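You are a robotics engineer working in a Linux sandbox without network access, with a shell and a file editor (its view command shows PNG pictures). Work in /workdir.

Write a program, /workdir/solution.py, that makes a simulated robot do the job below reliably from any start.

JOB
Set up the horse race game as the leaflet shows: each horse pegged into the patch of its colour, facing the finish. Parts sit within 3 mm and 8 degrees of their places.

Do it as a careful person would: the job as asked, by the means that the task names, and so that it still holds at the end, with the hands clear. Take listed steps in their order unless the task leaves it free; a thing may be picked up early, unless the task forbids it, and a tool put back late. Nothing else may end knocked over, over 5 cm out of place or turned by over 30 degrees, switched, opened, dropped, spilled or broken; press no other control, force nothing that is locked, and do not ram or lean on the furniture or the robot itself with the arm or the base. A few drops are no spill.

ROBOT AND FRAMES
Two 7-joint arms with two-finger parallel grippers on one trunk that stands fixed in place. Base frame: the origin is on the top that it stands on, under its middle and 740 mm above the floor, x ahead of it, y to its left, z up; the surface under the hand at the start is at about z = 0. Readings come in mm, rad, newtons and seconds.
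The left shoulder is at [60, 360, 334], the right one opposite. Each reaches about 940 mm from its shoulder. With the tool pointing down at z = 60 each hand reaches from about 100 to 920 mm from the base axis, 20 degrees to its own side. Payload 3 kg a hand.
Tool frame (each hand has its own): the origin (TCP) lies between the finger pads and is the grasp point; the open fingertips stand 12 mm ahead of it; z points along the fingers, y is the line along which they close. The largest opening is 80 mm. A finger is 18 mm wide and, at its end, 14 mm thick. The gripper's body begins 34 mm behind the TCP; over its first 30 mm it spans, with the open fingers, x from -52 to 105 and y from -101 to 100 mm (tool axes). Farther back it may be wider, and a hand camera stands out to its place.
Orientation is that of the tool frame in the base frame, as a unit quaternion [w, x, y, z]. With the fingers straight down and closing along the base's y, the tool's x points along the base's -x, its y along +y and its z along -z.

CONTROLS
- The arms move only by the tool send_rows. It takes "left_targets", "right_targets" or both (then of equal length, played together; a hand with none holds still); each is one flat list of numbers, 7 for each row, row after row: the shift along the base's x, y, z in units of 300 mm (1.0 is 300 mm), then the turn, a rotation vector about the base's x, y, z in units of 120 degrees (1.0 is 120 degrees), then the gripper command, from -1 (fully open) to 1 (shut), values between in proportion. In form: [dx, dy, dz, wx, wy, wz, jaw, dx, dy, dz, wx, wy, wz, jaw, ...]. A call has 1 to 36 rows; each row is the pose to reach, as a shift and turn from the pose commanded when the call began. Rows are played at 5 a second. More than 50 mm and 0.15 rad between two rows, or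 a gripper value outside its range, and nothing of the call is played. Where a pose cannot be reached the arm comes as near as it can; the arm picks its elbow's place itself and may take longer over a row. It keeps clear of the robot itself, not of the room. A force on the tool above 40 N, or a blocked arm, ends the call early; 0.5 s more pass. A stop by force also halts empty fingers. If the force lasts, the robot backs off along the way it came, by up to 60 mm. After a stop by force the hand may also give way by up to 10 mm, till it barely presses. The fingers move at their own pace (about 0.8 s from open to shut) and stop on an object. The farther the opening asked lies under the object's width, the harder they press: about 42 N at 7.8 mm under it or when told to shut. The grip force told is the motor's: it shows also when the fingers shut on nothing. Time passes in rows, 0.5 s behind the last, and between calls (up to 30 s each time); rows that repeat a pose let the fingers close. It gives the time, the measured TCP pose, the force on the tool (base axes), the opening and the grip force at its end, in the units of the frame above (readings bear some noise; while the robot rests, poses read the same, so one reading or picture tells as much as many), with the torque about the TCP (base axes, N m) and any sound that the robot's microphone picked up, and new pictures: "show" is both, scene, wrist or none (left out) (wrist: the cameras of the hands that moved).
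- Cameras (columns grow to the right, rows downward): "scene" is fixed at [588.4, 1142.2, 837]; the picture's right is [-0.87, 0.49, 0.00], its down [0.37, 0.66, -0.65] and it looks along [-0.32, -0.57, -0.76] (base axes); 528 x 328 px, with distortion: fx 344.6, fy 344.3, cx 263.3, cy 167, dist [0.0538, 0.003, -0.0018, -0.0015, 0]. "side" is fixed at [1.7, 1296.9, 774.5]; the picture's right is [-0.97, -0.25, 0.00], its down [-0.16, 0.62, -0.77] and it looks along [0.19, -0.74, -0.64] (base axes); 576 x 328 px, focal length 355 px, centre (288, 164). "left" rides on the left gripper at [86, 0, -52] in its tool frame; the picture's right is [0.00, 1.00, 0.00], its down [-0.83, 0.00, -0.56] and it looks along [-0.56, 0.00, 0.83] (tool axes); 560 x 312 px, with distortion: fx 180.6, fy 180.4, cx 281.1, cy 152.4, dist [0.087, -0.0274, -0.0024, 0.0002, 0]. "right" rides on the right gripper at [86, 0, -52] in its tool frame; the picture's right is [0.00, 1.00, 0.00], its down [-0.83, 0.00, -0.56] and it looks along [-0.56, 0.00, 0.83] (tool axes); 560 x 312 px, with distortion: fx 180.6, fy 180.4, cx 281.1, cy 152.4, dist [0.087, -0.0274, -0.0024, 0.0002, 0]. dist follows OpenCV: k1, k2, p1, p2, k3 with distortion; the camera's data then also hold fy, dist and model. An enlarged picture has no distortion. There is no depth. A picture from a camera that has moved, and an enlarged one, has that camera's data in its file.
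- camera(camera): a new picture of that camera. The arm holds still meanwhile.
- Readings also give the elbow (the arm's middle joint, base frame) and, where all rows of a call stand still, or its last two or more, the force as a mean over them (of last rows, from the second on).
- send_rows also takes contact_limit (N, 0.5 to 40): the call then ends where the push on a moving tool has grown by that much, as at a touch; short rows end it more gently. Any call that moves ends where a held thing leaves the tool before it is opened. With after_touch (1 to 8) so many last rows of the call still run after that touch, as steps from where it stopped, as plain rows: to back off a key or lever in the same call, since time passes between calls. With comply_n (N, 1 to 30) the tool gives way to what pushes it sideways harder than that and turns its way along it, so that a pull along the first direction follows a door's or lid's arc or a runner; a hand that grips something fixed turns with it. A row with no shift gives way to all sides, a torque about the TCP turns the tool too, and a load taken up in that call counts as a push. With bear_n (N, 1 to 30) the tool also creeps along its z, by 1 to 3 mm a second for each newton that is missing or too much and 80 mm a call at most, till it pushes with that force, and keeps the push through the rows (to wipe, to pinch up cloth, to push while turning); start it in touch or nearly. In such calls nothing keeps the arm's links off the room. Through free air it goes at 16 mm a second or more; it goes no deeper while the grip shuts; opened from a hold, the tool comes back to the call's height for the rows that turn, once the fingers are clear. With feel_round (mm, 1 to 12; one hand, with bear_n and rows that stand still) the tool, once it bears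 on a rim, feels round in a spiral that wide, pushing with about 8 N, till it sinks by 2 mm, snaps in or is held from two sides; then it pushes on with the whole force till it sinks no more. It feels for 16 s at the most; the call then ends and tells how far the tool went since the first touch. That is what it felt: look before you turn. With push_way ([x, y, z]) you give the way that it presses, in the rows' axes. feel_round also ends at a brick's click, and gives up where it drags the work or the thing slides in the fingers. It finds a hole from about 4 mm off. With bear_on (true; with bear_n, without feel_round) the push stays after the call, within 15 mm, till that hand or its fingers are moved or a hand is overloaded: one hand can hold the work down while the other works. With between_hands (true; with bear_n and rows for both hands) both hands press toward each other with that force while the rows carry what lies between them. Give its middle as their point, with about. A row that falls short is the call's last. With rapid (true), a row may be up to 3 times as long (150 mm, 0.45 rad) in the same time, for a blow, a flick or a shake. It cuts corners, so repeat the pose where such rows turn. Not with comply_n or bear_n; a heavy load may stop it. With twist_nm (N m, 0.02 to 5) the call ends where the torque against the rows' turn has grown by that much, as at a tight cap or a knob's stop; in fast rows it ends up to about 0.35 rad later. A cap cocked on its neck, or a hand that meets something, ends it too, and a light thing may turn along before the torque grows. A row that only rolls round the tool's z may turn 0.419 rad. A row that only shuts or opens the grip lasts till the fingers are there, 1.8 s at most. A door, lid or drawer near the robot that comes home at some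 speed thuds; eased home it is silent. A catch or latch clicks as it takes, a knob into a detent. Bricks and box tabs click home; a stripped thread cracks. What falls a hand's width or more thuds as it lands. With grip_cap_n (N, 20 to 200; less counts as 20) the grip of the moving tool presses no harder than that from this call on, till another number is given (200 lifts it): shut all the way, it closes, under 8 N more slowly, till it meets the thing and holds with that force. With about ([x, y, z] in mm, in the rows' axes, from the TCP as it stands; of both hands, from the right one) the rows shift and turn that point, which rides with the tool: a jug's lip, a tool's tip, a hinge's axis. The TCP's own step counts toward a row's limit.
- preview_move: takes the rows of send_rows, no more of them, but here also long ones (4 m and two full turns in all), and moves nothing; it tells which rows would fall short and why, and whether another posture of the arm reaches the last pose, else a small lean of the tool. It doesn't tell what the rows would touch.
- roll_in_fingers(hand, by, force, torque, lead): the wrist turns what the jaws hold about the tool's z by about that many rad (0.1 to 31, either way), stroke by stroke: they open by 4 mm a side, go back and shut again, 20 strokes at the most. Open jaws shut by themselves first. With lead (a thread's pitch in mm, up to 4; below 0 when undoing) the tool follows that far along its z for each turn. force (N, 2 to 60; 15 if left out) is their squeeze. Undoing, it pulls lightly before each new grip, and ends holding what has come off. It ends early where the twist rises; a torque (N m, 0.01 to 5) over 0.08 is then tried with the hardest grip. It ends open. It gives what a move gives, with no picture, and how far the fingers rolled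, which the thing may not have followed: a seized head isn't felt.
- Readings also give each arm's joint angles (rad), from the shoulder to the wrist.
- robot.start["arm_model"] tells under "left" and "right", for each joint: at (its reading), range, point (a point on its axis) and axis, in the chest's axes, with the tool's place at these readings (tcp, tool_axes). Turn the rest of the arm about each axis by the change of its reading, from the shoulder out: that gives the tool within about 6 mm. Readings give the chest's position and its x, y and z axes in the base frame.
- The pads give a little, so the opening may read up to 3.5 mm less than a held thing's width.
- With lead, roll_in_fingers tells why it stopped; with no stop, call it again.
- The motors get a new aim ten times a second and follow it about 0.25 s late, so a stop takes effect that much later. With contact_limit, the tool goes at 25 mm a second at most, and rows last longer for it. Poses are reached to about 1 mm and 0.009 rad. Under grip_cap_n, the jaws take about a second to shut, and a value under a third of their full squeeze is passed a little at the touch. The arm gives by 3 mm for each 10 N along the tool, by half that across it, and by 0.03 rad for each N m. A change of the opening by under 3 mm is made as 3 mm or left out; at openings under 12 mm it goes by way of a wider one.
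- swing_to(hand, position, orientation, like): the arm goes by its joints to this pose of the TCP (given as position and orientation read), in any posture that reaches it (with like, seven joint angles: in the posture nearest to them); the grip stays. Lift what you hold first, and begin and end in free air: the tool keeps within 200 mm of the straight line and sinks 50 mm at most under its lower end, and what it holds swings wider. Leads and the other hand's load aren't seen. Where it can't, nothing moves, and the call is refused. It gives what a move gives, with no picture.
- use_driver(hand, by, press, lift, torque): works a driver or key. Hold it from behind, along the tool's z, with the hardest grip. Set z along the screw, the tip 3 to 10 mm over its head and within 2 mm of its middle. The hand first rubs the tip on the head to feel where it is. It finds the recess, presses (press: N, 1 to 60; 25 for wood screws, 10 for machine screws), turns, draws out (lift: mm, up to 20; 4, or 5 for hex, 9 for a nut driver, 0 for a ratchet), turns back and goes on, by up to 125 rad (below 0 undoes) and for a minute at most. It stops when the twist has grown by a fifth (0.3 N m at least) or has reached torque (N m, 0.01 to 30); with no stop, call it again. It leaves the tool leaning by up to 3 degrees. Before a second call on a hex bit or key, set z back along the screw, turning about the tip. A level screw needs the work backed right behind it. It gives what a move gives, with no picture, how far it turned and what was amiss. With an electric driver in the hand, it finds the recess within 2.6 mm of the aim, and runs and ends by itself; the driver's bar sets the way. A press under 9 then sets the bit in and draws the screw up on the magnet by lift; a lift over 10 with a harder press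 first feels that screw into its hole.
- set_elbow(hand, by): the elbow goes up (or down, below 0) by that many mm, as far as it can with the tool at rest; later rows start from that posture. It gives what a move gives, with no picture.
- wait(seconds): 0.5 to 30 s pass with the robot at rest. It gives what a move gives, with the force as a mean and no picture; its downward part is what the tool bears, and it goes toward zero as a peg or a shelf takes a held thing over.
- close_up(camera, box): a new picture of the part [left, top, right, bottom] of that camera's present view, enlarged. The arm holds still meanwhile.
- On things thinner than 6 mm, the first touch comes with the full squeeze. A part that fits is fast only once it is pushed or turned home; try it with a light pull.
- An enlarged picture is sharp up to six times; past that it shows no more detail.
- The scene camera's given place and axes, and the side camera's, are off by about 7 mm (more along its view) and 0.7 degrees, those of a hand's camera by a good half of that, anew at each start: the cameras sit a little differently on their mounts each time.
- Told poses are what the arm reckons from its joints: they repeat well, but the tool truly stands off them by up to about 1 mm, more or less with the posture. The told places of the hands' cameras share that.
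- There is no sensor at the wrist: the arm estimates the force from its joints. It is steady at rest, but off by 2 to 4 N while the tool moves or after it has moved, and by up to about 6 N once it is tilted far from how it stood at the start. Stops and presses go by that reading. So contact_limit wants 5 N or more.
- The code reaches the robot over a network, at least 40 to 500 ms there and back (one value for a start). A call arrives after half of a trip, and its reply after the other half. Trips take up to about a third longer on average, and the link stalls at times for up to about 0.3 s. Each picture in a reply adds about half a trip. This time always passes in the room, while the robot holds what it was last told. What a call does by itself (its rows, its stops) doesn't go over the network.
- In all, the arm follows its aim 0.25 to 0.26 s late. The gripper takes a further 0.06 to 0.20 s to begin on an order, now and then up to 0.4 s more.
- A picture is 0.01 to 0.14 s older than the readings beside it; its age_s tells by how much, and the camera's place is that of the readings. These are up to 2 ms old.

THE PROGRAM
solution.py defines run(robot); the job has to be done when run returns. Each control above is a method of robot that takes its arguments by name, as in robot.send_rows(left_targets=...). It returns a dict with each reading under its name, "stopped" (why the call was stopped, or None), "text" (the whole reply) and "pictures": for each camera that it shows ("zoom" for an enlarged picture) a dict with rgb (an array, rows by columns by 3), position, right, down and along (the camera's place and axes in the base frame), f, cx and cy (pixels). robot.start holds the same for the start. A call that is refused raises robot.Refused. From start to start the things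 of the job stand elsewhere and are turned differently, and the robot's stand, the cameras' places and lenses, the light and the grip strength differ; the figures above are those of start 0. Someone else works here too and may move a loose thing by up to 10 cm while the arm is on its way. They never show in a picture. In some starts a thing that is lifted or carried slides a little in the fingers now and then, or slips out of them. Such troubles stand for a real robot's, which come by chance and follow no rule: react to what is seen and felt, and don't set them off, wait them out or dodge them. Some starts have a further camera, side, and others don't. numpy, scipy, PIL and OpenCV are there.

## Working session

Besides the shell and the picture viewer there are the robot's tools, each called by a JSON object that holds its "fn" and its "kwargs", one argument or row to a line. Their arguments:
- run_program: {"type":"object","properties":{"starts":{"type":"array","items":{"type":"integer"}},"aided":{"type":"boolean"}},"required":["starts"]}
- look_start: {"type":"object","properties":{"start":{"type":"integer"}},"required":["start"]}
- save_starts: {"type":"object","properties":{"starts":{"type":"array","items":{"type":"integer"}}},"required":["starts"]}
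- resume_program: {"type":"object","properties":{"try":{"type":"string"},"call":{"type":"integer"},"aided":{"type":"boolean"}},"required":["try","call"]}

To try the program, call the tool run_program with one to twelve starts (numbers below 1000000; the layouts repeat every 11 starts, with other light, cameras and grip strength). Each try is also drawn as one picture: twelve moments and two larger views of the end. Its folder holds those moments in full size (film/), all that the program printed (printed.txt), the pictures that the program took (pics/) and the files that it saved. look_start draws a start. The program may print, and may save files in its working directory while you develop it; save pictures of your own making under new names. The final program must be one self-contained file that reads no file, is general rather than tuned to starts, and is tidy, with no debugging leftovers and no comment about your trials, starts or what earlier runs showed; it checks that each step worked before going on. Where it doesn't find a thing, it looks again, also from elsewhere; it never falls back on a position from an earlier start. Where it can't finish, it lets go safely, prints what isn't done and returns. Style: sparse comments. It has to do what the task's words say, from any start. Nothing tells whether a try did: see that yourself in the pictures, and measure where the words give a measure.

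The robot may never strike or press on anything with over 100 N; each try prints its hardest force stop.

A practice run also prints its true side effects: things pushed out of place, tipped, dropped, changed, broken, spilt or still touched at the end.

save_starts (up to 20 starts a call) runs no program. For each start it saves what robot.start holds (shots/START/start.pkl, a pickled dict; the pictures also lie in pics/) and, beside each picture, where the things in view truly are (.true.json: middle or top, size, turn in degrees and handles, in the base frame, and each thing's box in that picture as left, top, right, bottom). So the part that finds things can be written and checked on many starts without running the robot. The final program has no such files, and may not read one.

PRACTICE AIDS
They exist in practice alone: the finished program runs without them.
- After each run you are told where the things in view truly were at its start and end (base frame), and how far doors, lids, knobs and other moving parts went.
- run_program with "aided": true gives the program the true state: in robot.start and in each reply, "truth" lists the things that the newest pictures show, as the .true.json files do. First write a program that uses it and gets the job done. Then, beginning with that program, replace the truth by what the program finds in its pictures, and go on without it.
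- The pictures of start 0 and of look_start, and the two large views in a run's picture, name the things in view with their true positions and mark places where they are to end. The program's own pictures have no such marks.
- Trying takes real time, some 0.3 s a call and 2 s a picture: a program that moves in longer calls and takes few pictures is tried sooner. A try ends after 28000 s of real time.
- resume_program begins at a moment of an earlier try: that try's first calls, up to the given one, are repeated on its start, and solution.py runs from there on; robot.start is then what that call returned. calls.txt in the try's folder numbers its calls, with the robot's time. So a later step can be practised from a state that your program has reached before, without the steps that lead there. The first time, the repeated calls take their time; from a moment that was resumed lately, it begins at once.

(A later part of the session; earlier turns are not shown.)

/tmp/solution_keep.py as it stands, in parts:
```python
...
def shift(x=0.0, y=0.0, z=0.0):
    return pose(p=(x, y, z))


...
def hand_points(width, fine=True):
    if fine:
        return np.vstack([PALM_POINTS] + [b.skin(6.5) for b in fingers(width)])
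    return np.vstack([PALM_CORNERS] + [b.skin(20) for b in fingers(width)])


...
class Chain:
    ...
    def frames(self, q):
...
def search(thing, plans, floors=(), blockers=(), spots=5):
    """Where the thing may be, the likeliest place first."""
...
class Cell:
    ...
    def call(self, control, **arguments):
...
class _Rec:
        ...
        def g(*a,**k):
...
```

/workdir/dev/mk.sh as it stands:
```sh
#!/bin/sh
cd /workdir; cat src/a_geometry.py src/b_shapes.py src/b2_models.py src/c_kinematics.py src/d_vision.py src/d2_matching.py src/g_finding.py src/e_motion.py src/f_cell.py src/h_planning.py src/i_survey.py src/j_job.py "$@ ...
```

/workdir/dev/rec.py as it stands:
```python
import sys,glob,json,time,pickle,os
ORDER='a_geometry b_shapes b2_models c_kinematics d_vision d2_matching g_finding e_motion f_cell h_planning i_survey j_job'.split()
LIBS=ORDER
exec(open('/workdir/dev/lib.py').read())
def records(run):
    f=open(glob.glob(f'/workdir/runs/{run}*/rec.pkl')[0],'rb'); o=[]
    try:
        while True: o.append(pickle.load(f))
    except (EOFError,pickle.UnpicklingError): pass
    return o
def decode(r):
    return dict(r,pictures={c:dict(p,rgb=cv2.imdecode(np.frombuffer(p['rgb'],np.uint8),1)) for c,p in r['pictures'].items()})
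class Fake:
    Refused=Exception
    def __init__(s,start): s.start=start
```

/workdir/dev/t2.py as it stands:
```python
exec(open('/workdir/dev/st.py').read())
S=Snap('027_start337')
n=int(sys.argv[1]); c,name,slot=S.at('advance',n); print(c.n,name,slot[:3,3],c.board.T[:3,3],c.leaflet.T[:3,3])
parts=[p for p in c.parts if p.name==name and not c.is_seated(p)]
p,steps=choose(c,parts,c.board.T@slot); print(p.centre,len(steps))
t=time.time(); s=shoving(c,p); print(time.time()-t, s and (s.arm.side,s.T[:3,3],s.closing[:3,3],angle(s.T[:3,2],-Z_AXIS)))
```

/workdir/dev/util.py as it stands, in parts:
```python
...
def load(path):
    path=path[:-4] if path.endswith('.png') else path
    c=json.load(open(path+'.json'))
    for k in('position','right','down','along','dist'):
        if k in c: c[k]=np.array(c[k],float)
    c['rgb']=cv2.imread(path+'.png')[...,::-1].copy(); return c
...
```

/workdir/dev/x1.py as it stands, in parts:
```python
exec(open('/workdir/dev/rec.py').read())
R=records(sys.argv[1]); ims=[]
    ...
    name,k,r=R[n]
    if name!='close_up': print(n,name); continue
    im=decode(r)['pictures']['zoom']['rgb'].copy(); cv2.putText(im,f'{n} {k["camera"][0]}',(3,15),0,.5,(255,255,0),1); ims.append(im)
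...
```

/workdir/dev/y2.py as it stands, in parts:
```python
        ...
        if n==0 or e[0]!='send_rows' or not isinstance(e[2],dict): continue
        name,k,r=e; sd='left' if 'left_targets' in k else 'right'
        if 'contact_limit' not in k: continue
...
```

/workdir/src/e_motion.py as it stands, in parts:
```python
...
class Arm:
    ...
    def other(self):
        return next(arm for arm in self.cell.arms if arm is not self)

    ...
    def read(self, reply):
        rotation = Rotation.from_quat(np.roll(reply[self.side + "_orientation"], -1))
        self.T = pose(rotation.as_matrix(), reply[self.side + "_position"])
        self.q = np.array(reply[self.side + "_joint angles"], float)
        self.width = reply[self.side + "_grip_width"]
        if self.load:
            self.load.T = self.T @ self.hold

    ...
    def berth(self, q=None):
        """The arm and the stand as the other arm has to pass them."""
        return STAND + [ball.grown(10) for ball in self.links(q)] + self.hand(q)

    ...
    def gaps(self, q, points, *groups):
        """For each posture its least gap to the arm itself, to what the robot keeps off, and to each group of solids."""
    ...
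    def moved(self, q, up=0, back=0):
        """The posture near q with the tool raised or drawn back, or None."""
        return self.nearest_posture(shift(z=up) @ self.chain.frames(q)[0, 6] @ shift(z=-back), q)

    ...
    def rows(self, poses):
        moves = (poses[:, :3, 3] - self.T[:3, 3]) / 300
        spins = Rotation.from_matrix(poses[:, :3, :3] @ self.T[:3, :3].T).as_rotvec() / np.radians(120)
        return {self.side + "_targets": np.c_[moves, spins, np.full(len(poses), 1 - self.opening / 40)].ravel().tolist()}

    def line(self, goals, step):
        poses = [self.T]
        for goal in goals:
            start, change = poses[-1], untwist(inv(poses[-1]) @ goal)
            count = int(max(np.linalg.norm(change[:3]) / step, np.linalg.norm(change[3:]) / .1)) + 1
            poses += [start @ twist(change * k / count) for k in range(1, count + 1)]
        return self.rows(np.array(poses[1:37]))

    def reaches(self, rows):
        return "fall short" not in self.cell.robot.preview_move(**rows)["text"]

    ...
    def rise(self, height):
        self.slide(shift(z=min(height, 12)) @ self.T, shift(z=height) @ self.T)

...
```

```bash
cd /workdir; awk '{printf "%s:%s:%s ", $1,$2,substr($4,1,2)}' runs/056_start1217/calls.txt | cut -c1-2900; echo; python3 - <<'E'
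import cv2,numpy as np,glob
fs=sorted(glob.glob('/workdir/runs/056_start1217/film/*.png'))
ims=[cv2.imread(f) for f in fs]
print(ims[0].shape)
sel=[ims[i] for i in (0,2,3,4,6,9)]
h,w=sel[0].shape[:2]
sel=[cv2.resize(im[int(h*.2):int(h*.85),int(w*.2):int(w*.7)],None,fx=1.6,fy=1.6) for im in sel]
cv2.imwrite('/workdir/dev/g.png',np.vstack([np.hstack(sel[:3]),np.hstack(sel[3:])]))
E
cat src/b2_models.py | sed -n 1,140p
```

```text
1:0.1:cl 2:8.0:sw 3:11.9:sw 4:15.9:sw 5:16.0:cl 6:16.1:cl 7:16.2:cl 8:16.3:cl 9:23.6:sw 10:24.8:sw 11:24.9:cl 12:27.1:sw 13:27.2:cl 14:30.0:sw 15:31.0:sw 16:31.1:cl 17:40.7:sw 18:43.2:sw 19:45.6:sw 20:49.6:sw 21:51.3:sw 22:53.8:sw 23:55.7:sw 24:55.7:cl 25:58.9:sw 26:59.0:cl 27:64.1:sw 28:64.2:cl 29:69.4:sw 30:70.7:sw 31:70.8:cl 32:70.9:cl 33:71.0:cl 34:71.1:cl 35:71.2:cl 36:71.3:cl 37:73.9:sw 38:77.3:sw 39:80.7:sw 40:80.8:cl 41:80.9:cl 42:81.0:cl 43:81.1:cl 44:81.2:cl 45:81.3:cl 46:81.4:cl 47:81.5:cl 48:84.2:sw 49:86.5:sw 50:86.6:cl 51:86.7:cl 52:86.8:cl 53:86.9:cl 54:87.0:cl 55:87.1:cl 56:91.8:sw 57:91.9:cl 58:92.0:cl 59:92.1:cl 60:92.2:cl 61:92.3:cl 62:92.4:cl 63:94.5:sw 64:96.4:sw 65:96.5:cl 66:96.6:cl 67:96.7:cl 68:96.8:cl 69:96.9:cl 70:97.0:cl 71:128.4:se 72:130.4:sw 73:130.5:pr 74:130.5:cl 75:133.6:se 76:134.7:se 77:136.0:se 78:136.1:cl 79:139.1:sw 80:141.5:sw 81:142.9:sw 82:142.9:pr 83:143.0:cl 84:145.8:se 85:145.9:cl 86:148.5:se 87:148.6:cl 88:149.9:se 89:151.0:se 90:151.1:cl 91:152.8:se 92:154.9:sw 93:156.4:sw 94:158.0:sw 95:160.1:sw 96:161.7:sw 97:161.8:pr 98:161.9:cl 99:164.9:se 100:166.1:se 101:167.3:se 102:167.4:cl 103:173.9:sw 104:176.2:sw 105:178.6:sw 106:182.6:sw 107:185.0:sw 108:185.1:pr 109:185.1:cl 110:187.9:se 111:188.0:cl 112:190.5:se 113:190.6:cl 114:192.4:se 115:193.8:se 116:193.8:cl 117:195.5:se 118:197.7:sw 119:200.1:sw 120:202.3:sw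 121:202.4:pr 122:202.5:cl 123:205.6:se 124:206.7:se 125:207.9:se 126:208.0:cl 127:210.6:sw 128:210.7:pr 129:210.8:cl 130:215.7:se 131:215.7:cl 132:218.2:se 133:218.3:cl 134:219.6:se 135:220.7:se 136:220.8:cl 137:225.3:se 138:229.4:sw 139:229.5:pr 140:229.5:cl 141:232.6:se 142:234.3:se 143:235.5:se 144:235.6:cl 145:239.4:se 146:243.4:sw 147:246.1:sw 148:246.2:pr 149:251.0:sw 150:253.0:sw 151:254.4:sw 152:255.7:sw 153:255.8:pr 154:255.8:cl 155:256.2:cl 156:259.2:se 157:260.4:se 158:261.3:se 159:264.1:se 160:268.2:sw 161:268.3:cl 162:273.1:se 163:279.6:sw 164:279.7:pr 165:283.6:sw 166:283.7:pr 167:283.8:cl 168:284.2:cl 169:287.1:se 170:288.7:se 171:289.7:se 172:292.5:se 173:295.1:sw 174:296.4:sw 175:298.2:sw 176:301.5:sw 177:301.6:cl 178:305.5:se 179:306.7:sw 180:306.7:pr 181:311.1:sw 182:312.9:sw 183:314.2:sw 184:316.2:sw 185:316.3:pr 186:316.3:cl 187:316.8:cl 188:319.7:se 189:320.6:se 190:321.6:se 191:324.4:se 192:328.3:sw 193:328.4:cl 194:329.3:pr 195:333.0:sw 196:333.1:pr 197:337.7:se 198:337.8:pr 199:337.8:cl 200:341.4:se 201:341.5:cl 202:342.8:se 203:343.8:se 204:343.8:cl 205:346.1:se 206:363.3:se 207:363.4:cl 208:364.5:se 209:367.7:sw 210:369.8:sw 211:372.7:sw 212:374.8:sw 213:374.9:pr 214:374.9:cl 215:377.9:se 216:381.2:sw 217:381.3:cl 218:381.4:cl 219:381.5:cl 220:381.6:cl 221:388.9:sw 222:389.0:pr 223:389.0:cl 224:391.9:se 225:391.9:cl 226:394.6:se 227:394.6:cl 228:395.9:se 229:397.1:se 230:397.2:cl 231:400.5:sw 232:403.3:sw 233:407.1:sw 234:408.7:se 235:411.3:sw 236:411.4:pr 237:411.4:cl

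(400, 640, 3)


PATCHES = {"yellow": (-132, 18), "blue": (-68, 54), "red": (-132, 90),
           "black": (-68, -90), "orange": (-132, -54), "purple": (-68, -18)}
BOARD_HEIGHT, BLOCK_HEIGHT, PEG, POST_HEIGHT = 22, 20, 10, 76
LETTER_STEMS = (-60.8, -36.1, -20.9, -8.2, 6.9, 48.5, 61)
HORSE_OUTLINE = [
    (-28.7, 29.8), (-31, 27.9), (-24.9, 24.7), (-18, 25.9), (-17.6, 22.8), (-19.7, 18.9), (-24.3, 17.3),
    (-30.4, 11.9), (-28.6, 9.9), (-23.3, 14), (-18.1, 14.8), (-14.4, 16.5), (-14.8, 14), (-18.4, 11.8), (-21.4, 6),
    (-18.4, 6), (-16.2, 9.7), (-10.6, 12.3), (-7.4, 17.8), (-2, 16.6), (4.9, 16.7), (9.2, 13.4), (12.1, 11),
    (7.3, 7.7), (8.2, 6), (10.4, 6), (16.2, 10.4), (13.2, 15.9), (18.8, 15.4), (28.6, 9.2), (29.8, 11.6),
    (19.7, 19), (14.4, 20.4), (15, 24.1), (18.1, 29.1), (21.1, 29.1), (25.6, 25.3), (29.3, 24.7), (31, 27.2),
    (27.6, 32.2), (24.2, 35.9), (23.4, 40), (21.2, 37.2), (16.2, 37.9), (17.3, 35.9), (11.6, 35.9), (13.1, 34.1),
    (7.5, 32.4), (4.4, 29.1), (-3.2, 27.7), (-10.4, 29.7), (-15.6, 29.1), (-19.2, 31), (-24.3, 31.6), (-29.7, 35.8)]


def peg(x=0.0):
    return lathe([(0, -PEG), (1.5, -PEG), (3, 1.5 - PEG), (3, 0), (0, 0)], "wood", x)


def horse_shape():
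    label = [(-6, 17), (6, 17), (6, 27), (-6, 27)]
    marks = [stroke((a[0], 5 * s, a[1]), (b[0], 5 * s, b[1]), s * Y_AXIS, 0, 1.6)
             for s in (1, -1) for a, b in zip(label, label[1:] + label[:1])]

    def paint(X, normals, colours):
        colours[(np.abs(normals[:, 1]) > .5) & (np.abs(X[:, 0]) < 6.5) & (np.abs(X[:, 2] - 22) < 5.5)] = ""

    boxes = [Box((-31, -5, 9), (31, 5, 36)), Box((12, -5, 36), (26, 5, 40)), Box((-25, -6.5, 0), (25, 6.5, 9)),
             Box((-19, -3, -PEG), (19, 3, 0))]
    pieces = [prism(HORSE_OUTLINE, 5, "own"), slab(-25, 25, 0, 6, 6.5, "wood", .8), peg(-16), peg(16)]
    return Shape(pieces, [(0, 0, 360), (93, 0, 360), (-93, 0, 360), (180, 4.5, 360)], marks, paint, boxes)


def fence_shape():
    posts = [slab(x - 5, x + 5, 0, 30, 5, "own", .8, 2) for x in (-48, 0, 48)]
    rails = [slab(-56, 56, z, z + 7, 4, "own", .8, 2) for z in (8.5, 21.5)]
    boxes = [Box((-56, -5, 8), (56, 5, 30))] + [Box((x - 5, -5, z), (x + 5, 5, 8)) for x, z in ((-48, -PEG), (0, 0), (48, -PEG))]
    return Shape(posts + rails + [peg(-48), peg(48)], [(0, 0, 180), (90, 0, 360), (180, 0, 180)], boxes=boxes, turns=2)


def cup_shape():
    profile = [(0, 0), (11, 0), (11, 4.5), (4, 7), (4, 15), (11, 22), (13, 40), (11.5, 40), (9.7, 23), (0, 19)]
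    boxes = [Box((-12, -12, 18), (12, 12, 40)), Box((-10, -10, 0), (10, 10, 6)), Box((-3, -3, -PEG), (3, 3, 18))]
    return Shape([lathe(profile, "own"), peg()], [(0, 0, 0), (87, 0, 360), (180, 0, 0)], boxes=boxes, turns=ROUND)


def post_shape():
    bands, top = np.linspace(14.6, 70.6, 6), POST_HEIGHT
    shaft = lathe([(0, 0), (9, 0), (9, 4), (7, 6), (7, top), (0, top)], "white")
    tip = lathe([(0, top), (3, top), (3, top + 8.5), (1.5, top + PEG), (0, top + PEG)], "wood")

    def paint(X, normals, colours):
        colours[np.searchsorted(bands, X[:, 2]) % 2 == 1] = "own"

    boxes = [Box((-7, -7, 0), (7, 7, top)), Box((-3, -3, -PEG), (3, 3, top + PEG))]
    marks = [ring(z * Z_AXIS, 7, 24, upright=True) for z in bands]
    return Shape([shaft, tip, peg()], [(0, 0, 0), (91.6, 0, 360)], marks, paint, boxes, turns=ROUND)


def beam_shape():
    def paint(X, normals, colours):
        colours[(np.abs(normals[:, 1]) > .5) & (np.abs(X[:, 0]) < 64)] = ""

    marks = [stroke(*[(-s * (stem + 2.3 * side), 8 * s, z) for z in (4, 22)], s * Y_AXIS, -side, 3.5)
             for stem, s, side in lattice(LETTER_STEMS, (1, -1), (1, -1))]
    return Shape([slab(-134, 134, 0, 26, 8, "own", 1.2, 2)], [(0, 0, 180), (90, 0, 180)], marks, paint, convex=True, turns=2)


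def block_shape(length, width):
    return Shape([slab(-length / 2, length / 2, -BLOCK_HEIGHT, 0, width / 2, "own", 1.5, 4)], [(0, 0, 180)], convex=True, turns=2)


def leaflet_shape():
    """The lowest strip of the sheet with its two pictures; the boxes take in the whole stand."""
    lean = turn("y", -62)
    outline = apply(lean, np.array([(0, 0, -3), (100, 0, -3), (100, 0, 0), (0, 0, 0.)]))[:, ::2]
    pictures = [[(16, -56), (84, -56), (84, -146), (16, -146)], [(15, 130), (56, 152), (73, 84), (43, 50)]]
    marks = [stroke(*apply(lean, np.c_[[a, b], [0, 0]]), lean[:3, 2])
             for corners in pictures for a, b in zip(corners, corners[1:] + corners[:1])]

    def paint(X, normals, colours):
        sheet = X @ lean[:3, :2]
        for corners in pictures:
            colours[[cv2.pointPolygonTest(np.float32(corners), tuple(point), False) > 0 for point in sheet]] = "own"

    boxes = [Box((0, -210, -24), (300, 210, 0), lean), Box((0, -210, 0), (193, 210, 4)), Box((70, -210, 0), (193, 210, 125))]
    return Shape([prism(outline, 210, "", 0, 4)], [(0, 0, 40)], marks, paint, boxes, convex=True)


def board_shape():
    holes = ([(x, y) for x in range(-148, 77, 32) for y in range(-90, 91, 36)]
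             + [(x, y) for x in (-152, -56, -24, 72, 116) for y in (-122, 122)] + [(158, 18)])
    marks = [ring(np.array([x, y, 0]), 3.6, 10) for x, y in holes]
    for y, s in itertools.product(range(-108, 109, 36), (1, -1)):
        marks.append(stroke((-175, y + .8 * s, 0), (102, y + .8 * s, 0), Z_AXIS, s, 6))
    for (x, y), s in itertools.product(PATCHES.values(), (1, -1)):
        marks.append(stroke((x - 24, y + 14 * s, 0), (x + 24, y + 14 * s, 0), Z_AXIS, 0, 4))
        marks.append(stroke((x + 28 * s, y - 10, 0), (x + 28 * s, y + 10, 0), Z_AXIS))
    marks += [stroke((x, -108, 0), (x, 108, 0), Z_AXIS, 0, 4) for x in (104, 116, 128)]
    marks += [stroke((104, y, 0), (128, y, 0), Z_AXIS, 0, 6) for y in range(-108, 109, 12)]

    def paint(X, normals, colours):
        top = normals[:, 2] > .5
        colours[top] = "green"
        track = top & (X[:, 0] < 128) & (np.abs(X[:, 1]) < 108)
        chequer = np.where(((X[track, 0] - 104) // 12 + X[track, 1] // 12) % 2, "black", "white")
        colours[track] = np.where(X[track, 0] > 104, chequer, "own")
        for colour, centre in PATCHES.items():
            colours[top & (np.abs(X[:, :2] - centre) < (26, 12)).all(1)] = colour

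    return Shape([slab(-180, 180, -BOARD_HEIGHT, 0, 136, "", 1.5, 4)], [(0, 0, 360)], marks, paint, convex=True)


# Fence and beam have much the same outline upside down. Their tells are spots that are pale (1) or coloured (-1),
# as parted by a limit on the ratio of a pixel's weakest to its strongest channel.
Flip = namedtuple("Flip", "T tells limit")


def fence_flip(shape):
    x, y, z = shape.skin.T
    over_pegs = (z > 29.9) & (np.hypot(np.abs(x) - 48, y) < 3)
    return Flip(shift(z=30) @ turn("x", 180), np.where(shape.colours == "wood", -1, over_pegs), .8)


def beam_flip(shape):
    reading, lettered = -shape.skin[:, 0] * shape.normals[:, 1], (shape.colours == "") & (np.abs(shape.skin[:, 2] - 13) < 8.5)
    stems = np.abs(reading[:, None] - LETTER_STEMS).min(1) < 1.6
    return Flip(shift(z=26) @ turn("x", 180), lettered * np.where(np.abs(reading + 28) < 4, -1, stems), .66)


BOARD, LEAFLET, BLOCKS = board_shape(), leaflet_shape(), (block_shape(175, 210), block_shape(130, 240))
HORSE, FENCE, CUP, POST, BEAM = horse_shape(), fence_shape(), cup_shape(), post_shape(), beam_shape()
PEG_REACH = {HORSE: 16, FENCE: 48, CUP: 0, POST: 0, BEAM: 122}
FLIPS = {FENCE: fence_flip(FENCE), BEAM: beam_flip(BEAM)}

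# The leaflet's steps: each part with its pose on the board, whose x points to the finish.
SLOTS = ([(f"{colour} horse", shift(*patch)) for colour, patch in PATCHES.items()]
         + [("fence", shift(x, y)) for y in (122, -122) for x in (-104, 24)] + [("cup", shift(158, 18))]
         + [("post", shift(116, y)) for y in (122, -122)] + [("beam", shift(116, 0, POST_HEIGHT - 1) @ turn("z", 90))])
```

View /workdir/dev/g.png

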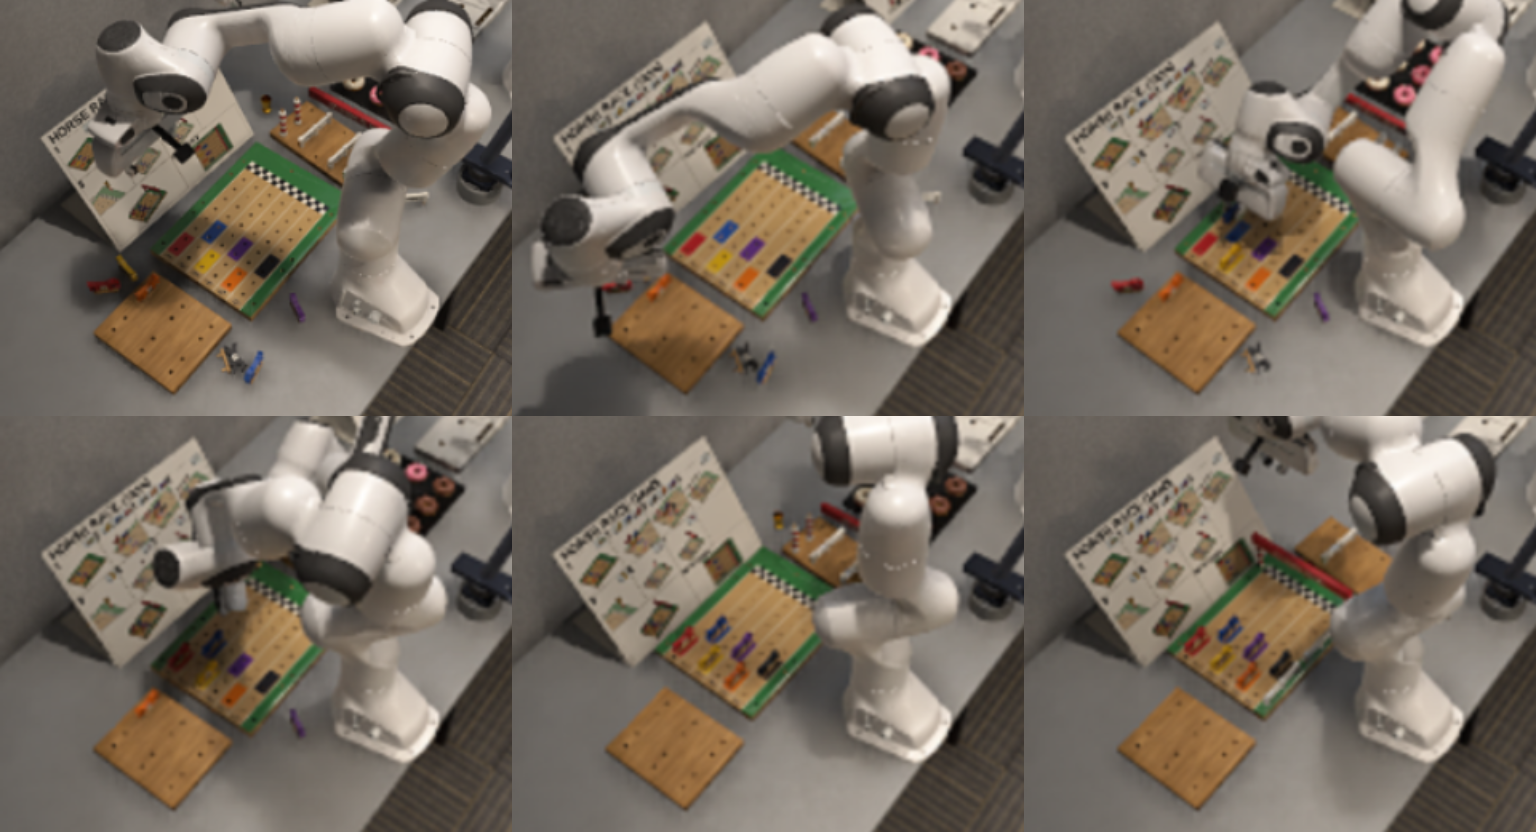

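```bash
cd /workdir; python3 - <<'E'
import cv2,numpy as np,glob,json,os
d='/workdir/runs/056_start1217/pics/'
ims=[]
for f in sorted(glob.glob(d+'*.png')):
    n=int(os.path.basename(f).split('_')[0])
    if 175<=n<=222:
        j=json.load(open(f[:-4]+'.json')); print(n,np.round(j.get('position',0)),{k:v for k,v in j.items() if k in('t','age_s','f')})
        im=cv2.imread(f); im=cv2.resize(im,(448,250)); cv2.putText(im,str(n),(3,18),0,.7,(0,255,255),2); ims.append(im)
while len(ims)%4: ims.append(ims[0]*0)
cv2.imwrite('/workdir/dev/g.png',np.vstack([np.hstack(ims[i:i+4]) for i in range(0,len(ims),4)]))
E
```

```text
179 [467. 390. 190.] {'f': 439.7, 'age_s': 0.041}
180 [470. 223. 278.] {'f': 366.0, 'age_s': 0.051}
187 [470. 266. 241.] {'f': 269.3, 'age_s': 0.045}
194 [305. 241. 222.] {'f': 261.4, 'age_s': 0.029}
195 [436. 448. 198.] {'f': 544.6, 'age_s': 0.027}
205 [434. 408. 159.] {'f': 416.1, 'age_s': 0.025}
215 [435. 408. 160.] {'f': 411.3, 'age_s': 0.042}
216 [304. 195. 252.] {'f': 365.6, 'age_s': 0.038}
```

View /workdir/dev/g.png

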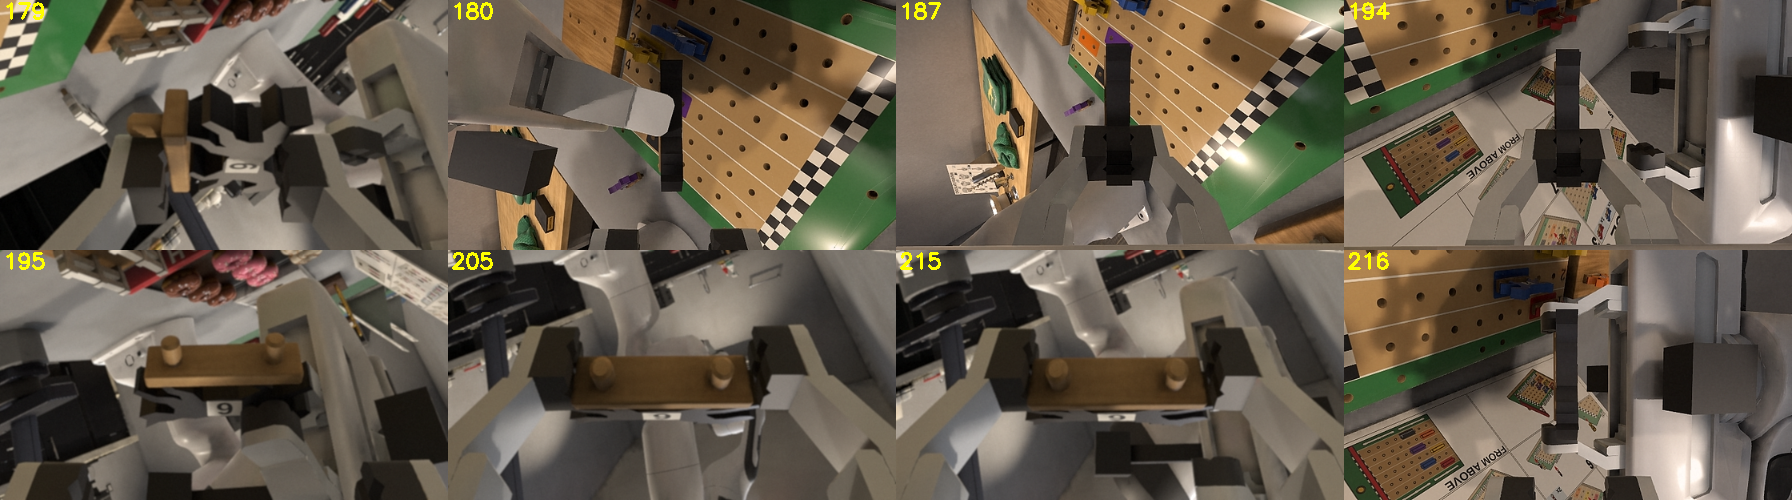

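```bash
cd /workdir; python3 - <<'E'
import cv2,numpy as np,glob,json,os
d='/workdir/runs/056_start1217/pics/'
ims=[]
for f in sorted(glob.glob(d+'*.png')):
    n=int(os.path.basename(f).split('_')[0])
    if 222<=n<=268:
        j=json.load(open(f[:-4]+'.json')); print(n,np.round(j.get('position',0)),end='; ')
        im=cv2.imread(f); im=cv2.resize(im,(448,250)); cv2.putText(im,str(n),(3,18),0,.7,(0,255,255),2); ims.append(im)
while len(ims)%4: ims.append(ims[0]*0)
cv2.imwrite('/workdir/dev/g.png',np.vstack([np.hstack(ims[i:i+4]) for i in range(0,len(ims),4)]))
E
```

```text
223 [303. 241. 220.]; 231 [262. 479. 199.]; 234 [261. 480. 159.]; 237 [261. 480. 158.]; 241 [259. 475. 141.]; 248 [259. 488. 194.]; 251 [528. 211. 355.]; 252 [528. 212. 355.]; 253 [528. 212. 355.]; 254 [528. 212. 354.]; 258 [281. 470. 194.]; 260 [282. 471. 154.]; 262 [283. 471. 136.]; 265 [282. 471. 195.]; 
```

View /workdir/dev/g.png

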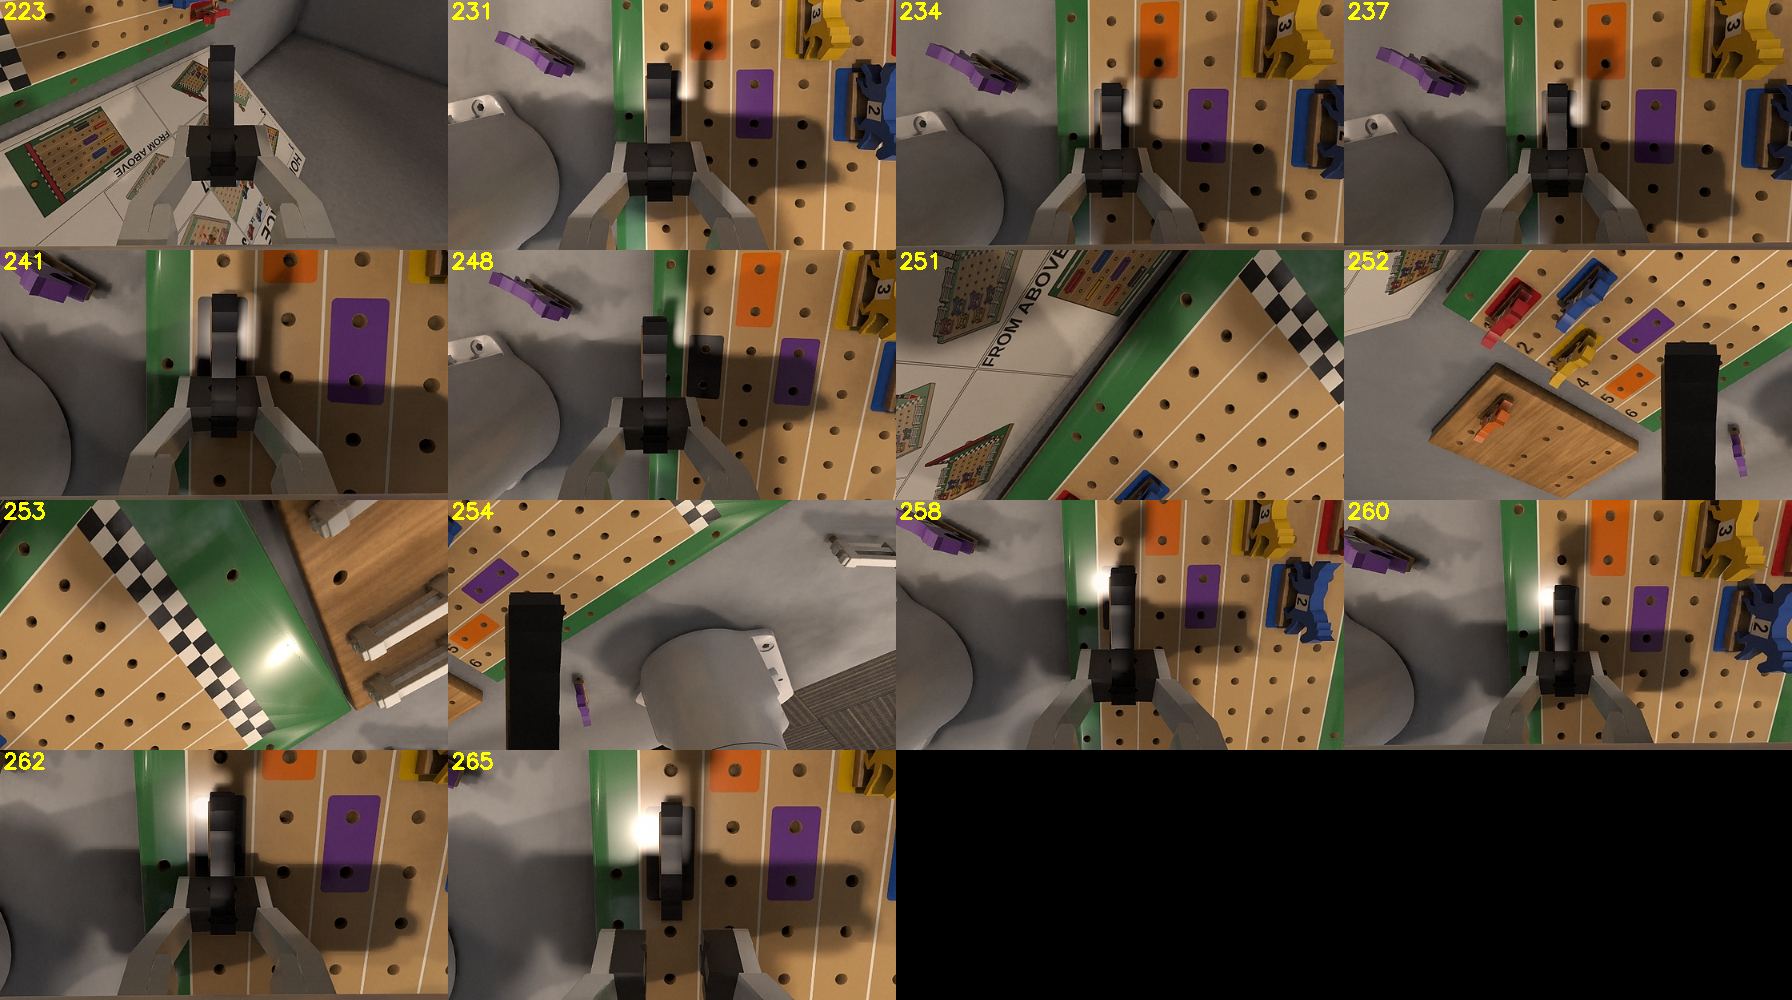

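```bash
cd /workdir; cmp solution.py dev/solution_056.py; cat > solution.py <<'E'
def run(robot):
    print(robot.start["stopped"])
    print(robot.start["text"][:900])
    robot.camera(camera="scene"); robot.camera(camera="right"); robot.camera(camera="left")
E
```

```text
(no output)
```

{"fn": "resume_program", "kwargs": {
  "try": "056_start1217",
  "call": 208
}}

```text
start 1217: the program ran to its end; ended at 364 s after 3 calls; force stops 0; side effects: rg black is still touched; picture: runs/058_start1217/film.png
truly, at the start (base frame, mm): race track board middle [335.0, 380.0, 11.0], turned -90.0 degrees; red horse middle [480.0, 681.0, 25.0], turned -138.0 degrees; blue horse middle [124.0, 643.0, 25.0], turned 101.0 degrees; yellow horse middle [471.0, 625.0, 25.0], turned -10.0 degrees; purple horse middle [135.0, 491.0, 25.0], turned -30.0 degrees; orange horse middle [400.0, 637.0, 35.0], turned -90.0 degrees; black horse middle [178.0, 647.0, 6.0], turned 148.0 degrees; white fence middle [241.0, 117.0, 30.0], turned -96.0 degrees; white fence middle [285.0, 112.0, 30.0], turned -96.0 degrees; white fence middle [111.0, 142.0, 20.0], turned 42.0 degrees; white fence middle [375.0, 103.0, 30.0], turned -96.0 degrees; striped post middle [434.0, 146.0, 58.0], turned -96.0 degrees; striped post middle [430.0, 98.0, 58.0], turned -96.0 degrees; little gold cup middle [516.0, 105.0, 25.0], turned 85.0 degrees; finish beam middle [335.0, -4.0, 13.0], turned -90.0 degrees; race game leaflet middle [607.0, 381.0, 133.0], turned -94.0 degrees
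truly, at the end (base frame, mm): race track board middle [335.0, 380.0, 11.0], turned -90.0 degrees; red horse middle [425.0, 512.0, 37.0], turned -90.0 degrees; blue horse middle [389.0, 448.0, 37.0], turned -90.0 degrees; yellow horse middle [353.0, 512.0, 37.0], turned -91.0 degrees; purple horse middle [135.0, 491.0, 25.0], turned -30.0 degrees; orange horse middle [400.0, 637.0, 35.0], turned -90.0 degrees; black horse middle [248.0, 446.0, 41.0], turned -91.0 degrees; white fence middle [241.0, 117.0, 30.0], turned -96.0 degrees; white fence middle [285.0, 112.0, 30.0], turned -96.0 degrees; white fence middle [375.0, 103.0, 30.0], turned -96.0 degrees; striped post middle [434.0, 146.0, 58.0], turned -96.0 degrees; striped post middle [430.0, 98.0, 58.0], turned -96.0 degrees; little gold cup middle [516.0, 105.0, 25.0], turned 85.0 degrees; finish beam middle [335.0, -4.0, 13.0], turned -90.0 degrees; horse block middle [325.0, 680.0, 10.0], turned -90.0 degrees; fence block middle [340.0, 107.0, 10.0], turned -96.0 degrees
None
t: 363.6
left_position: [59.5, 775.2, 401.1]
left_orientation: [-0.001, -0.375, 0.927, 0.0]
left_force: [-0.5, 0.5, 0.1]
left_ft_torque: [-0.2, -0.14, 0.02]
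left_grip_width: 64.0
left_finger_force: 0.2
left_joint angles: [-1.545, -0.449, -0.023, 2.349, -0.012, 1.241, -0.791]
left_elbow: [55.9, 297.0, 655.1]
right_position: [248.9, 426.4, 53.5]
right_orientation: [-0.232, 0.689, 0.672, 0.14]
right_force: [-0.7, 2.1, 7.3]
right_ft_torque: [-0.09, -0.32, -0.18]
right_grip_width: 9.9
right_finger_force: 30.1
right_joint angles: [0.792, 1.234, 0.695, 1.306, -0.71, 0.367, -3.131]
right_elbow: [247.1, -96.0, 379.2]
right hand out of reach, approached as far as the arm can: row 1 (row 1: the arm would meet the robot's body; short by 12.0 mm and 0.0 rad)
right joints allow a turn about the tool's z of: [2.618, 0.0]
chest position: [-0.0, -0.1, 333.8]
chest axes: [[1.0, 0.0, 0.0001], [0.0, 1.0, 0.
```

```bash
cd /workdir; cp dev/solution_056.py solution.py
```

```text
(no output)
```

{"fn": "save_starts", "kwargs": {
  "starts": [1217,1212]
}}

```text
shots/1217: start.pkl, pics/000_scene.true.json, pics/000_right.true.json, pics/000_left.true.json, pics/000_side.true.json
shots/1212: start.pkl, pics/000_scene.true.json, pics/000_right.true.json, pics/000_left.true.json, pics/000_side.true.json
```

```bash
cd /workdir; cat src/c_kinematics.py; grep -n "rise(" src/*.py; cat runs/058_start1217/printed.txt | tail -8; grep -l "out of reach" runs/0[45]*/log.txt 2>/dev/null | head
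```

```text
# ---------------------------------------------------------------- arm and hand shapes

LINKS = [(0, 0, 0), (0, 0, -90), (0, 316, 90), (82.5, 0, 90), (-82.5, 384, -90), (0, 0, 90), (88, 207, 90)]
JOINT_SIGNS = {"left": [-1, 1, -1, -1, -1, -1, -1], "right": [1, 1, 1, -1, 1, -1, 1]}
JOINT_ZEROS = np.array([0, 0, 0, 0, 0, np.pi, np.pi])
SWIVELS = np.radians([0, 180] + [s * a for a in (3, 7, 12, 19, 28, 40, 55, 70, 88, 108, 130, 155) for s in (1, -1)])
# Balls round the right arm's links: frame, centre, radius. The left arm is its mirror image.
BALLS = np.array([
    (0, 0, 0, -105, 66), (1, 0, 0, 0, 62), (1, 0, 0, 72, 62), (1, 0, 0, -72, 62),
    (2, 0, 0, -215, 66), (2, 0, 0, -145, 58), (2, 15, 0, -75, 62),
    (3, 0, 0, 55, 60), (3, 0, 0, -55, 60), (4, 0, 0, -290, 62), (4, 0, 0, -215, 58),
    (4, 0, 45, -150, 45), (4, 0, 85, -85, 38), (4, 0, 78, 0, 56), (5, 0, 0, 0, 55),
    (6, 0, 0, -250, 50), (6, 0, 0, -200, 48), (6, 0, 0, -150, 48)], float)
UPPER_ARM, ELBOW, WRIST = 4, 7, 13
PALM = [Box((-20, -102, -110), (21, 102, -40)), Box((-17, -96, -42), (17, 96, -34)),
        Box((-53, -17, -85), (-20, 17, -45)), Box((-14, -13, -28), (14, 13, 1), shift(86, 0, -52) @ turn("y", -34)),
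        Box((20, -6, -98), (80, 6, -68)), Box((-36, -50, -152), (36, 92, -110))]
DOWNWARD = turn("y", 180)
CAMERA = frame(unit([-0.8268, 0, -0.5624]), unit([-0.5624, 0, 0.8268]), (86, 0, -52))
TABLE = Box((-1200, -2000, -100), (1200, 2000, 0))
TRUNK = [Ball((0, 0, z), 51) for z in (10, 40, 70)] + [
    Box((-125, -30, 80), (75, 30, 117)), Box((-22, -22, 0), (22, 22, 900), shift(-10, 0, 115) @ turn("y", -13))]
COLUMNS = [Ball((60, y, z), r) for y in (-360, 360) for z, r in ((0, 78), (40, 75), (80, 70), (125, 64), (170, 60))]
FEET = [Box((-94, y - w, 0), (60, y + w, z)) for y in (-360, 360) for w, z in ((95, 25), (70, 110))]
STAND = TRUNK + COLUMNS + FEET
# The robot keeps this far from its own parts.
KEEP_OFF = ([solid.grown(4) for solid in TRUNK] + [solid.grown(8) for solid in FEET]
            + [Ball((60, y, z), 96) for y in (-354, 354) for z in (0, 35, 70, 105, 140)])


def fingers(width):
    w = width / 2
    halves = [((-9, w, -6), (9, w + 15, 12)), ((-10, w + 9, -15), (10, w + 21, -6)),
              ((-11, w + 10, -34), (11, w + 27, -15))]
    return [Box(lo, hi, turn("z", a)) for lo, hi in halves for a in (0, 180)]


PALM_POINTS = np.vstack([b.skin(s) for b, s in zip(PALM, (13, 9, 16, 14, 20, 30))])
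PALM_CORNERS = np.vstack([b.skin(36) for b in PALM])


@functools.lru_cache(64)
def hand_points(width, fine=True):
    if fine:
        return np.vstack([PALM_POINTS] + [b.skin(6.5) for b in fingers(width)])
    return np.vstack([PALM_CORNERS] + [b.skin(20) for b in fingers(width)])


HAND_COUNT = len(hand_points(80, fine=False))


class Chain:
    """Forward and inverse kinematics of one arm, in the joint angles that the robot tells."""

    def __init__(self, start, side):
        model = start["arm_model"][side]
        self.shoulder = np.array(start["chest position"]) + model["point"][0]
        self.low, self.high = np.array(model["range"]).T
        self.signs = np.array(JOINT_SIGNS[side])
        self.centres = BALLS[:, 1:4] * [1, -1 if side == "left" else 1, 1]

    def frames(self, q):
        q = np.atleast_2d(q) * self.signs + JOINT_ZEROS
        T, out = shift(*self.shoulder), []
        for (a, d, alpha), t in zip(LINKS, q.T):
            Z = np.tile(shift(z=d), (len(t), 1, 1))
            Z[:, 0, 0], Z[:, 0, 1], Z[:, 1, 0], Z[:, 1, 1] = np.cos(t), -np.sin(t), np.sin(t), np.cos(t)
            ca, sa = np.cos(np.radians(alpha)), np.sin(np.radians(alpha))
            T = T @ np.array([[1, 0, 0, a], [0, ca, -sa, 0], [0, sa, ca, 0], [0, 0, 0, 1]]) @ Z
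            out.append(T)
        return np.stack(out, 1)

    def balls(self, frames):
        F = frames[:, BALLS[:, 0].astype(int)]
        return (F[..., :3, :3] @ self.centres[..., None])[..., 0] + F[..., :3, 3]

    def postures(self, T):
        """All sampled postures for tool poses T (n, 4, 4): (n, k, 7), nan where there is none."""
        x7, y7, z7, p = (T[:, None, :3, i] for i in range(4))
        out = (p - 207 * z7 - self.shoulder) * [1, 1, 0]
        out = unit(out) + [0, 0, -1] * dot(unit(out), z7)[..., None]
        q7 = np.arctan2(-dot(out, y7), dot(out, x7)) + np.tile(SWIVELS, 4)
        bend, flip = (np.repeat(s, len(SWIVELS)) for s in ([1, -1, 1, -1], [1, 1, -1, -1]))
        cos, sin = (lambda a: np.cos(a)[..., None]), (lambda a: np.sin(a)[..., None])
        x6, y6 = x7 * cos(q7) - y7 * sin(q7), -z7
        D = self.shoulder - (p - 207 * z7 - 88 * x6)
        upper, lower, lean = np.hypot(82.5, 316), np.hypot(82.5, 384), np.arctan2(384, -82.5)
        with np.errstate(invalid="ignore"):
            inner = np.arccos((upper ** 2 + lower ** 2 - dot(D, D)) / (2 * upper * lower))
            q4 = inner - lean - np.arctan2(316, -82.5)
            across, along = upper * np.cos(lean - inner) + 82.5, upper * np.sin(lean - inner) - 384
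            dx, dy = dot(D, x6), dot(D, y6)
            q6 = np.arctan2(dx, dy) + bend * np.arccos(along / np.hypot(dx, dy))
            z5, x5 = x6 * sin(q6) + y6 * cos(q6), x6 * cos(q6) - y6 * sin(q6)
            x4 = (D - along[..., None] * z5) / across[..., None]
            q5 = np.arctan2(-dot(x5, np.cross(x4, z5)), dot(x5, x4))
            x3, z3 = x4 * cos(q4) - z5 * sin(q4), x4 * sin(q4) + z5 * cos(q4)
            q2, q1 = flip * np.arccos(z3[..., 2]), np.arctan2(flip * z3[..., 1], flip * z3[..., 0])
            c1, s1 = np.cos(q1), np.sin(q1)
            q3 = np.arctan2(x3[..., 1] * c1 - x3[..., 0] * s1,
                            (x3[..., 0] * c1 + x3[..., 1] * s1) * np.cos(q2) - x3[..., 2] * np.sin(q2))
            q = (np.stack([q1, q2, q3, q4, q5, q6, q7], -1) - JOINT_ZEROS) * self.signs
            q = (q - self.low) % (2 * np.pi) + self.low
            q[~(self.slack(q) > 0.03).all(-1)] = np.nan
        return q

    def slack(self, q):
        return np.minimum(q - self.low, self.high - q)

    def strain(self, q):
        """How awkward postures are; infinite for none."""
        near_end = np.maximum(0, 1 - self.slack(q) / [.4, .3, .4, .2, .4, .3, .35]) ** 2
        stretched = np.maximum(0, 1.05 - q[..., 3]) ** 2 * 12
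        cost = 2 * near_end.sum(-1) + stretched + q ** 2 @ [.05, .1, .5, 0, .3, 0, 0]
        return np.where(np.isnan(cost), np.inf, cost)

src/e_motion.py:245:    def rise(self, height):
src/i_survey.py:247:            arm.rise(OUTLOOK_HEIGHT + 10 - arm.T[2, 3])
src/j_job.py:85:        arm.rise(1.5)
src/j_job.py:88:        arm.rise(RISE)
src/j_job.py:94:        arm.rise(RISE)
src/j_job.py:134:        arm.rise(RISE)
src/j_job.py:174:    arm.rise(RISE)
src/j_job.py:196:            return arm.rise(max(0, target[2, 3] + RISE - arm.T[2, 3]))
src/j_job.py:204:    arm.rise(RISE)
src/j_job.py:262:    arm.rise(RISE)
right_grip_width: 9.9
right_finger_force: 30.1
right_joint angles: [0.792, 1.234, 0.695, 1.306, -0.71, 0.367, -3.131]
right_elbow: [247.1, -96.0, 379.2]
right hand out of reach, approached as far as the arm can: row 1 (row 1: the arm would meet the robot's body; short by 12.0 mm and 0.0 rad)
right joints allow a turn about the tool's z of: [2.618, 0.0]
chest position: [-0.0, -0.1, 333.8]
chest axes: [[1.0, 0.0, 0.0001], [0.0, 1.0, 0.
```

```bash
cd /workdir; python3 - <<'E'
exec(open('/workdir/dev/rec.py').read())
import re
tot=0
for d in sorted(glob.glob('/workdir/runs/04[2-9]*')+glob.glob('/workdir/runs/051*')):
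    if not os.path.exists(d+'/rec.pkl'): continue
    R=records(d.split('/')[-1]); tot+=1
    for n,e in enumerate(R[1:],1):
        name,k,r=e
        if isinstance(r,str) or name in('preview_move','close_up'): continue
        for l in r['text'].split('\n'):
            if 'out of reach' in l or ('blocked' in l and l.startswith('stopped')):
                sd='left' if 'left_targets' in k else 'right'
                rows=np.array(k.get(sd+'_targets',[0]*7)).reshape(-1,7)
                print(d.split('/')[-1],n,name,len(rows),np.round(rows[-1,:3]*300),np.round(r[k.get('hand',sd)+'_position']),l[l.find('('):][:110]); break
print(tot)
E
```

```text
042_start1001 221 send_rows 8 [  0.   7. -11.] [269. 604.  82.] (row 2: the arm would meet the robot's body; short by 6.0 mm and 0.105 rad)
042_start992 169 swing_to 1 [0 0 0] [315. 211. 112.] (left hand): the arm was blocked (arm near the robot's body); the commanded pose is now the measured one
046_start1107 359 send_rows 3 [-12. -17.  51.] [272. 263. 214.] (row 3: the arm would meet the other arm; short by 14.0 mm and 0.0 rad)
047_start1325 321 send_rows 2 [0. 0. 0.] [226. 300.  46.] (row 2: the arm would meet the robot's body; short by 0.0 mm and 0.0 rad)
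047_start1327 412 send_rows 3 [-12. -17.  51.] [272. 262. 215.] (row 3: the arm would meet the other arm; short by 13.0 mm and 0.0 rad)
048_start1432 209 swing_to 1 [0 0 0] [304. 204. 117.] (left hand): the arm was blocked (arm near the robot's body); the commanded pose is now the measured one
048_start1437 401 send_rows 3 [-12. -17.  51.] [272. 264. 213.] (row 3: the arm would meet the other arm; short by 15.0 mm and 0.0 rad)
048_start1439 479 send_rows 3 [ 0.  0. 60.] [112. 251.  31.] (row 1: the arm would meet the robot's body; short by 8.0 mm and 0.0 rad)
049_start1547 316 send_rows 2 [0. 0. 0.] [250. 429.  55.] (row 2: the arm would meet the robot's body; short by 0.0 mm and 0.0 rad)
051_start1547 245 send_rows 2 [0. 0. 0.] [249. 434.  56.] (row 2: the arm would meet the robot's body; short by 0.0 mm and 0.0 rad)
67
```

```bash
cd /workdir; cat > /tmp/t1.py <<'E'

import pickle,base64
_start=pickle.loads(base64.b64decode("BLOB"))
def run(robot):
    class R:
        Refused=robot.Refused
        def __getattr__(s,n):
            def f(**k):
                r=getattr(robot,n)(**k)
                if n not in('camera',): print(n,[l[:170] for l in r['text'].split('\n') if re.search('right_(pos|force|joint|elb)|reach|stop|short|posture',l)])
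                return r
            return f
    import re
    R=R(); pics={c:robot.camera(camera=c)['pictures'][c] for c in('scene','left','right')}
    R.start={**_start,**robot.start,'pictures':pics}
    c=Cell(R); a=c.arms[1]; a.opening=0
    print('own gaps',a.gaps(a.q,hand_points(10,fine=False),a.other.berth()))
    goal=shift(z=60)@a.T
    a.reaches(a.line([goal],25))
    q=a.moved(a.q,60); print(q,a.q)
    tr=a.chain.frames(np.linspace(a.q,q,7))[:,6,:3,3]; print(np.round(tr-tr[0],1))
    TEST
E
python3 - <<'E'
import pickle,base64
s=pickle.load(open('/workdir/shots/1217/start.pkl','rb'))
b=base64.b64encode(pickle.dumps({k:v for k,v in s.items() if k not in('pictures','truth')})).decode()
t=open('/tmp/t1.py').read().replace('BLOB',b); open('/tmp/t1b.py','w').write(t)
open('/tmp/t2.py','w').write(t.replace('TEST','''for by in (30,-60):
        try: c.call('set_elbow',hand='right',by=by)
        except Exception as e: print('refused',e.__cause__)
        if a.reaches(a.line([goal],25)): break
    a.rise(60)'''))
E
sh dev/mk.sh /tmp/t2.py
```

```text
(no output)
```

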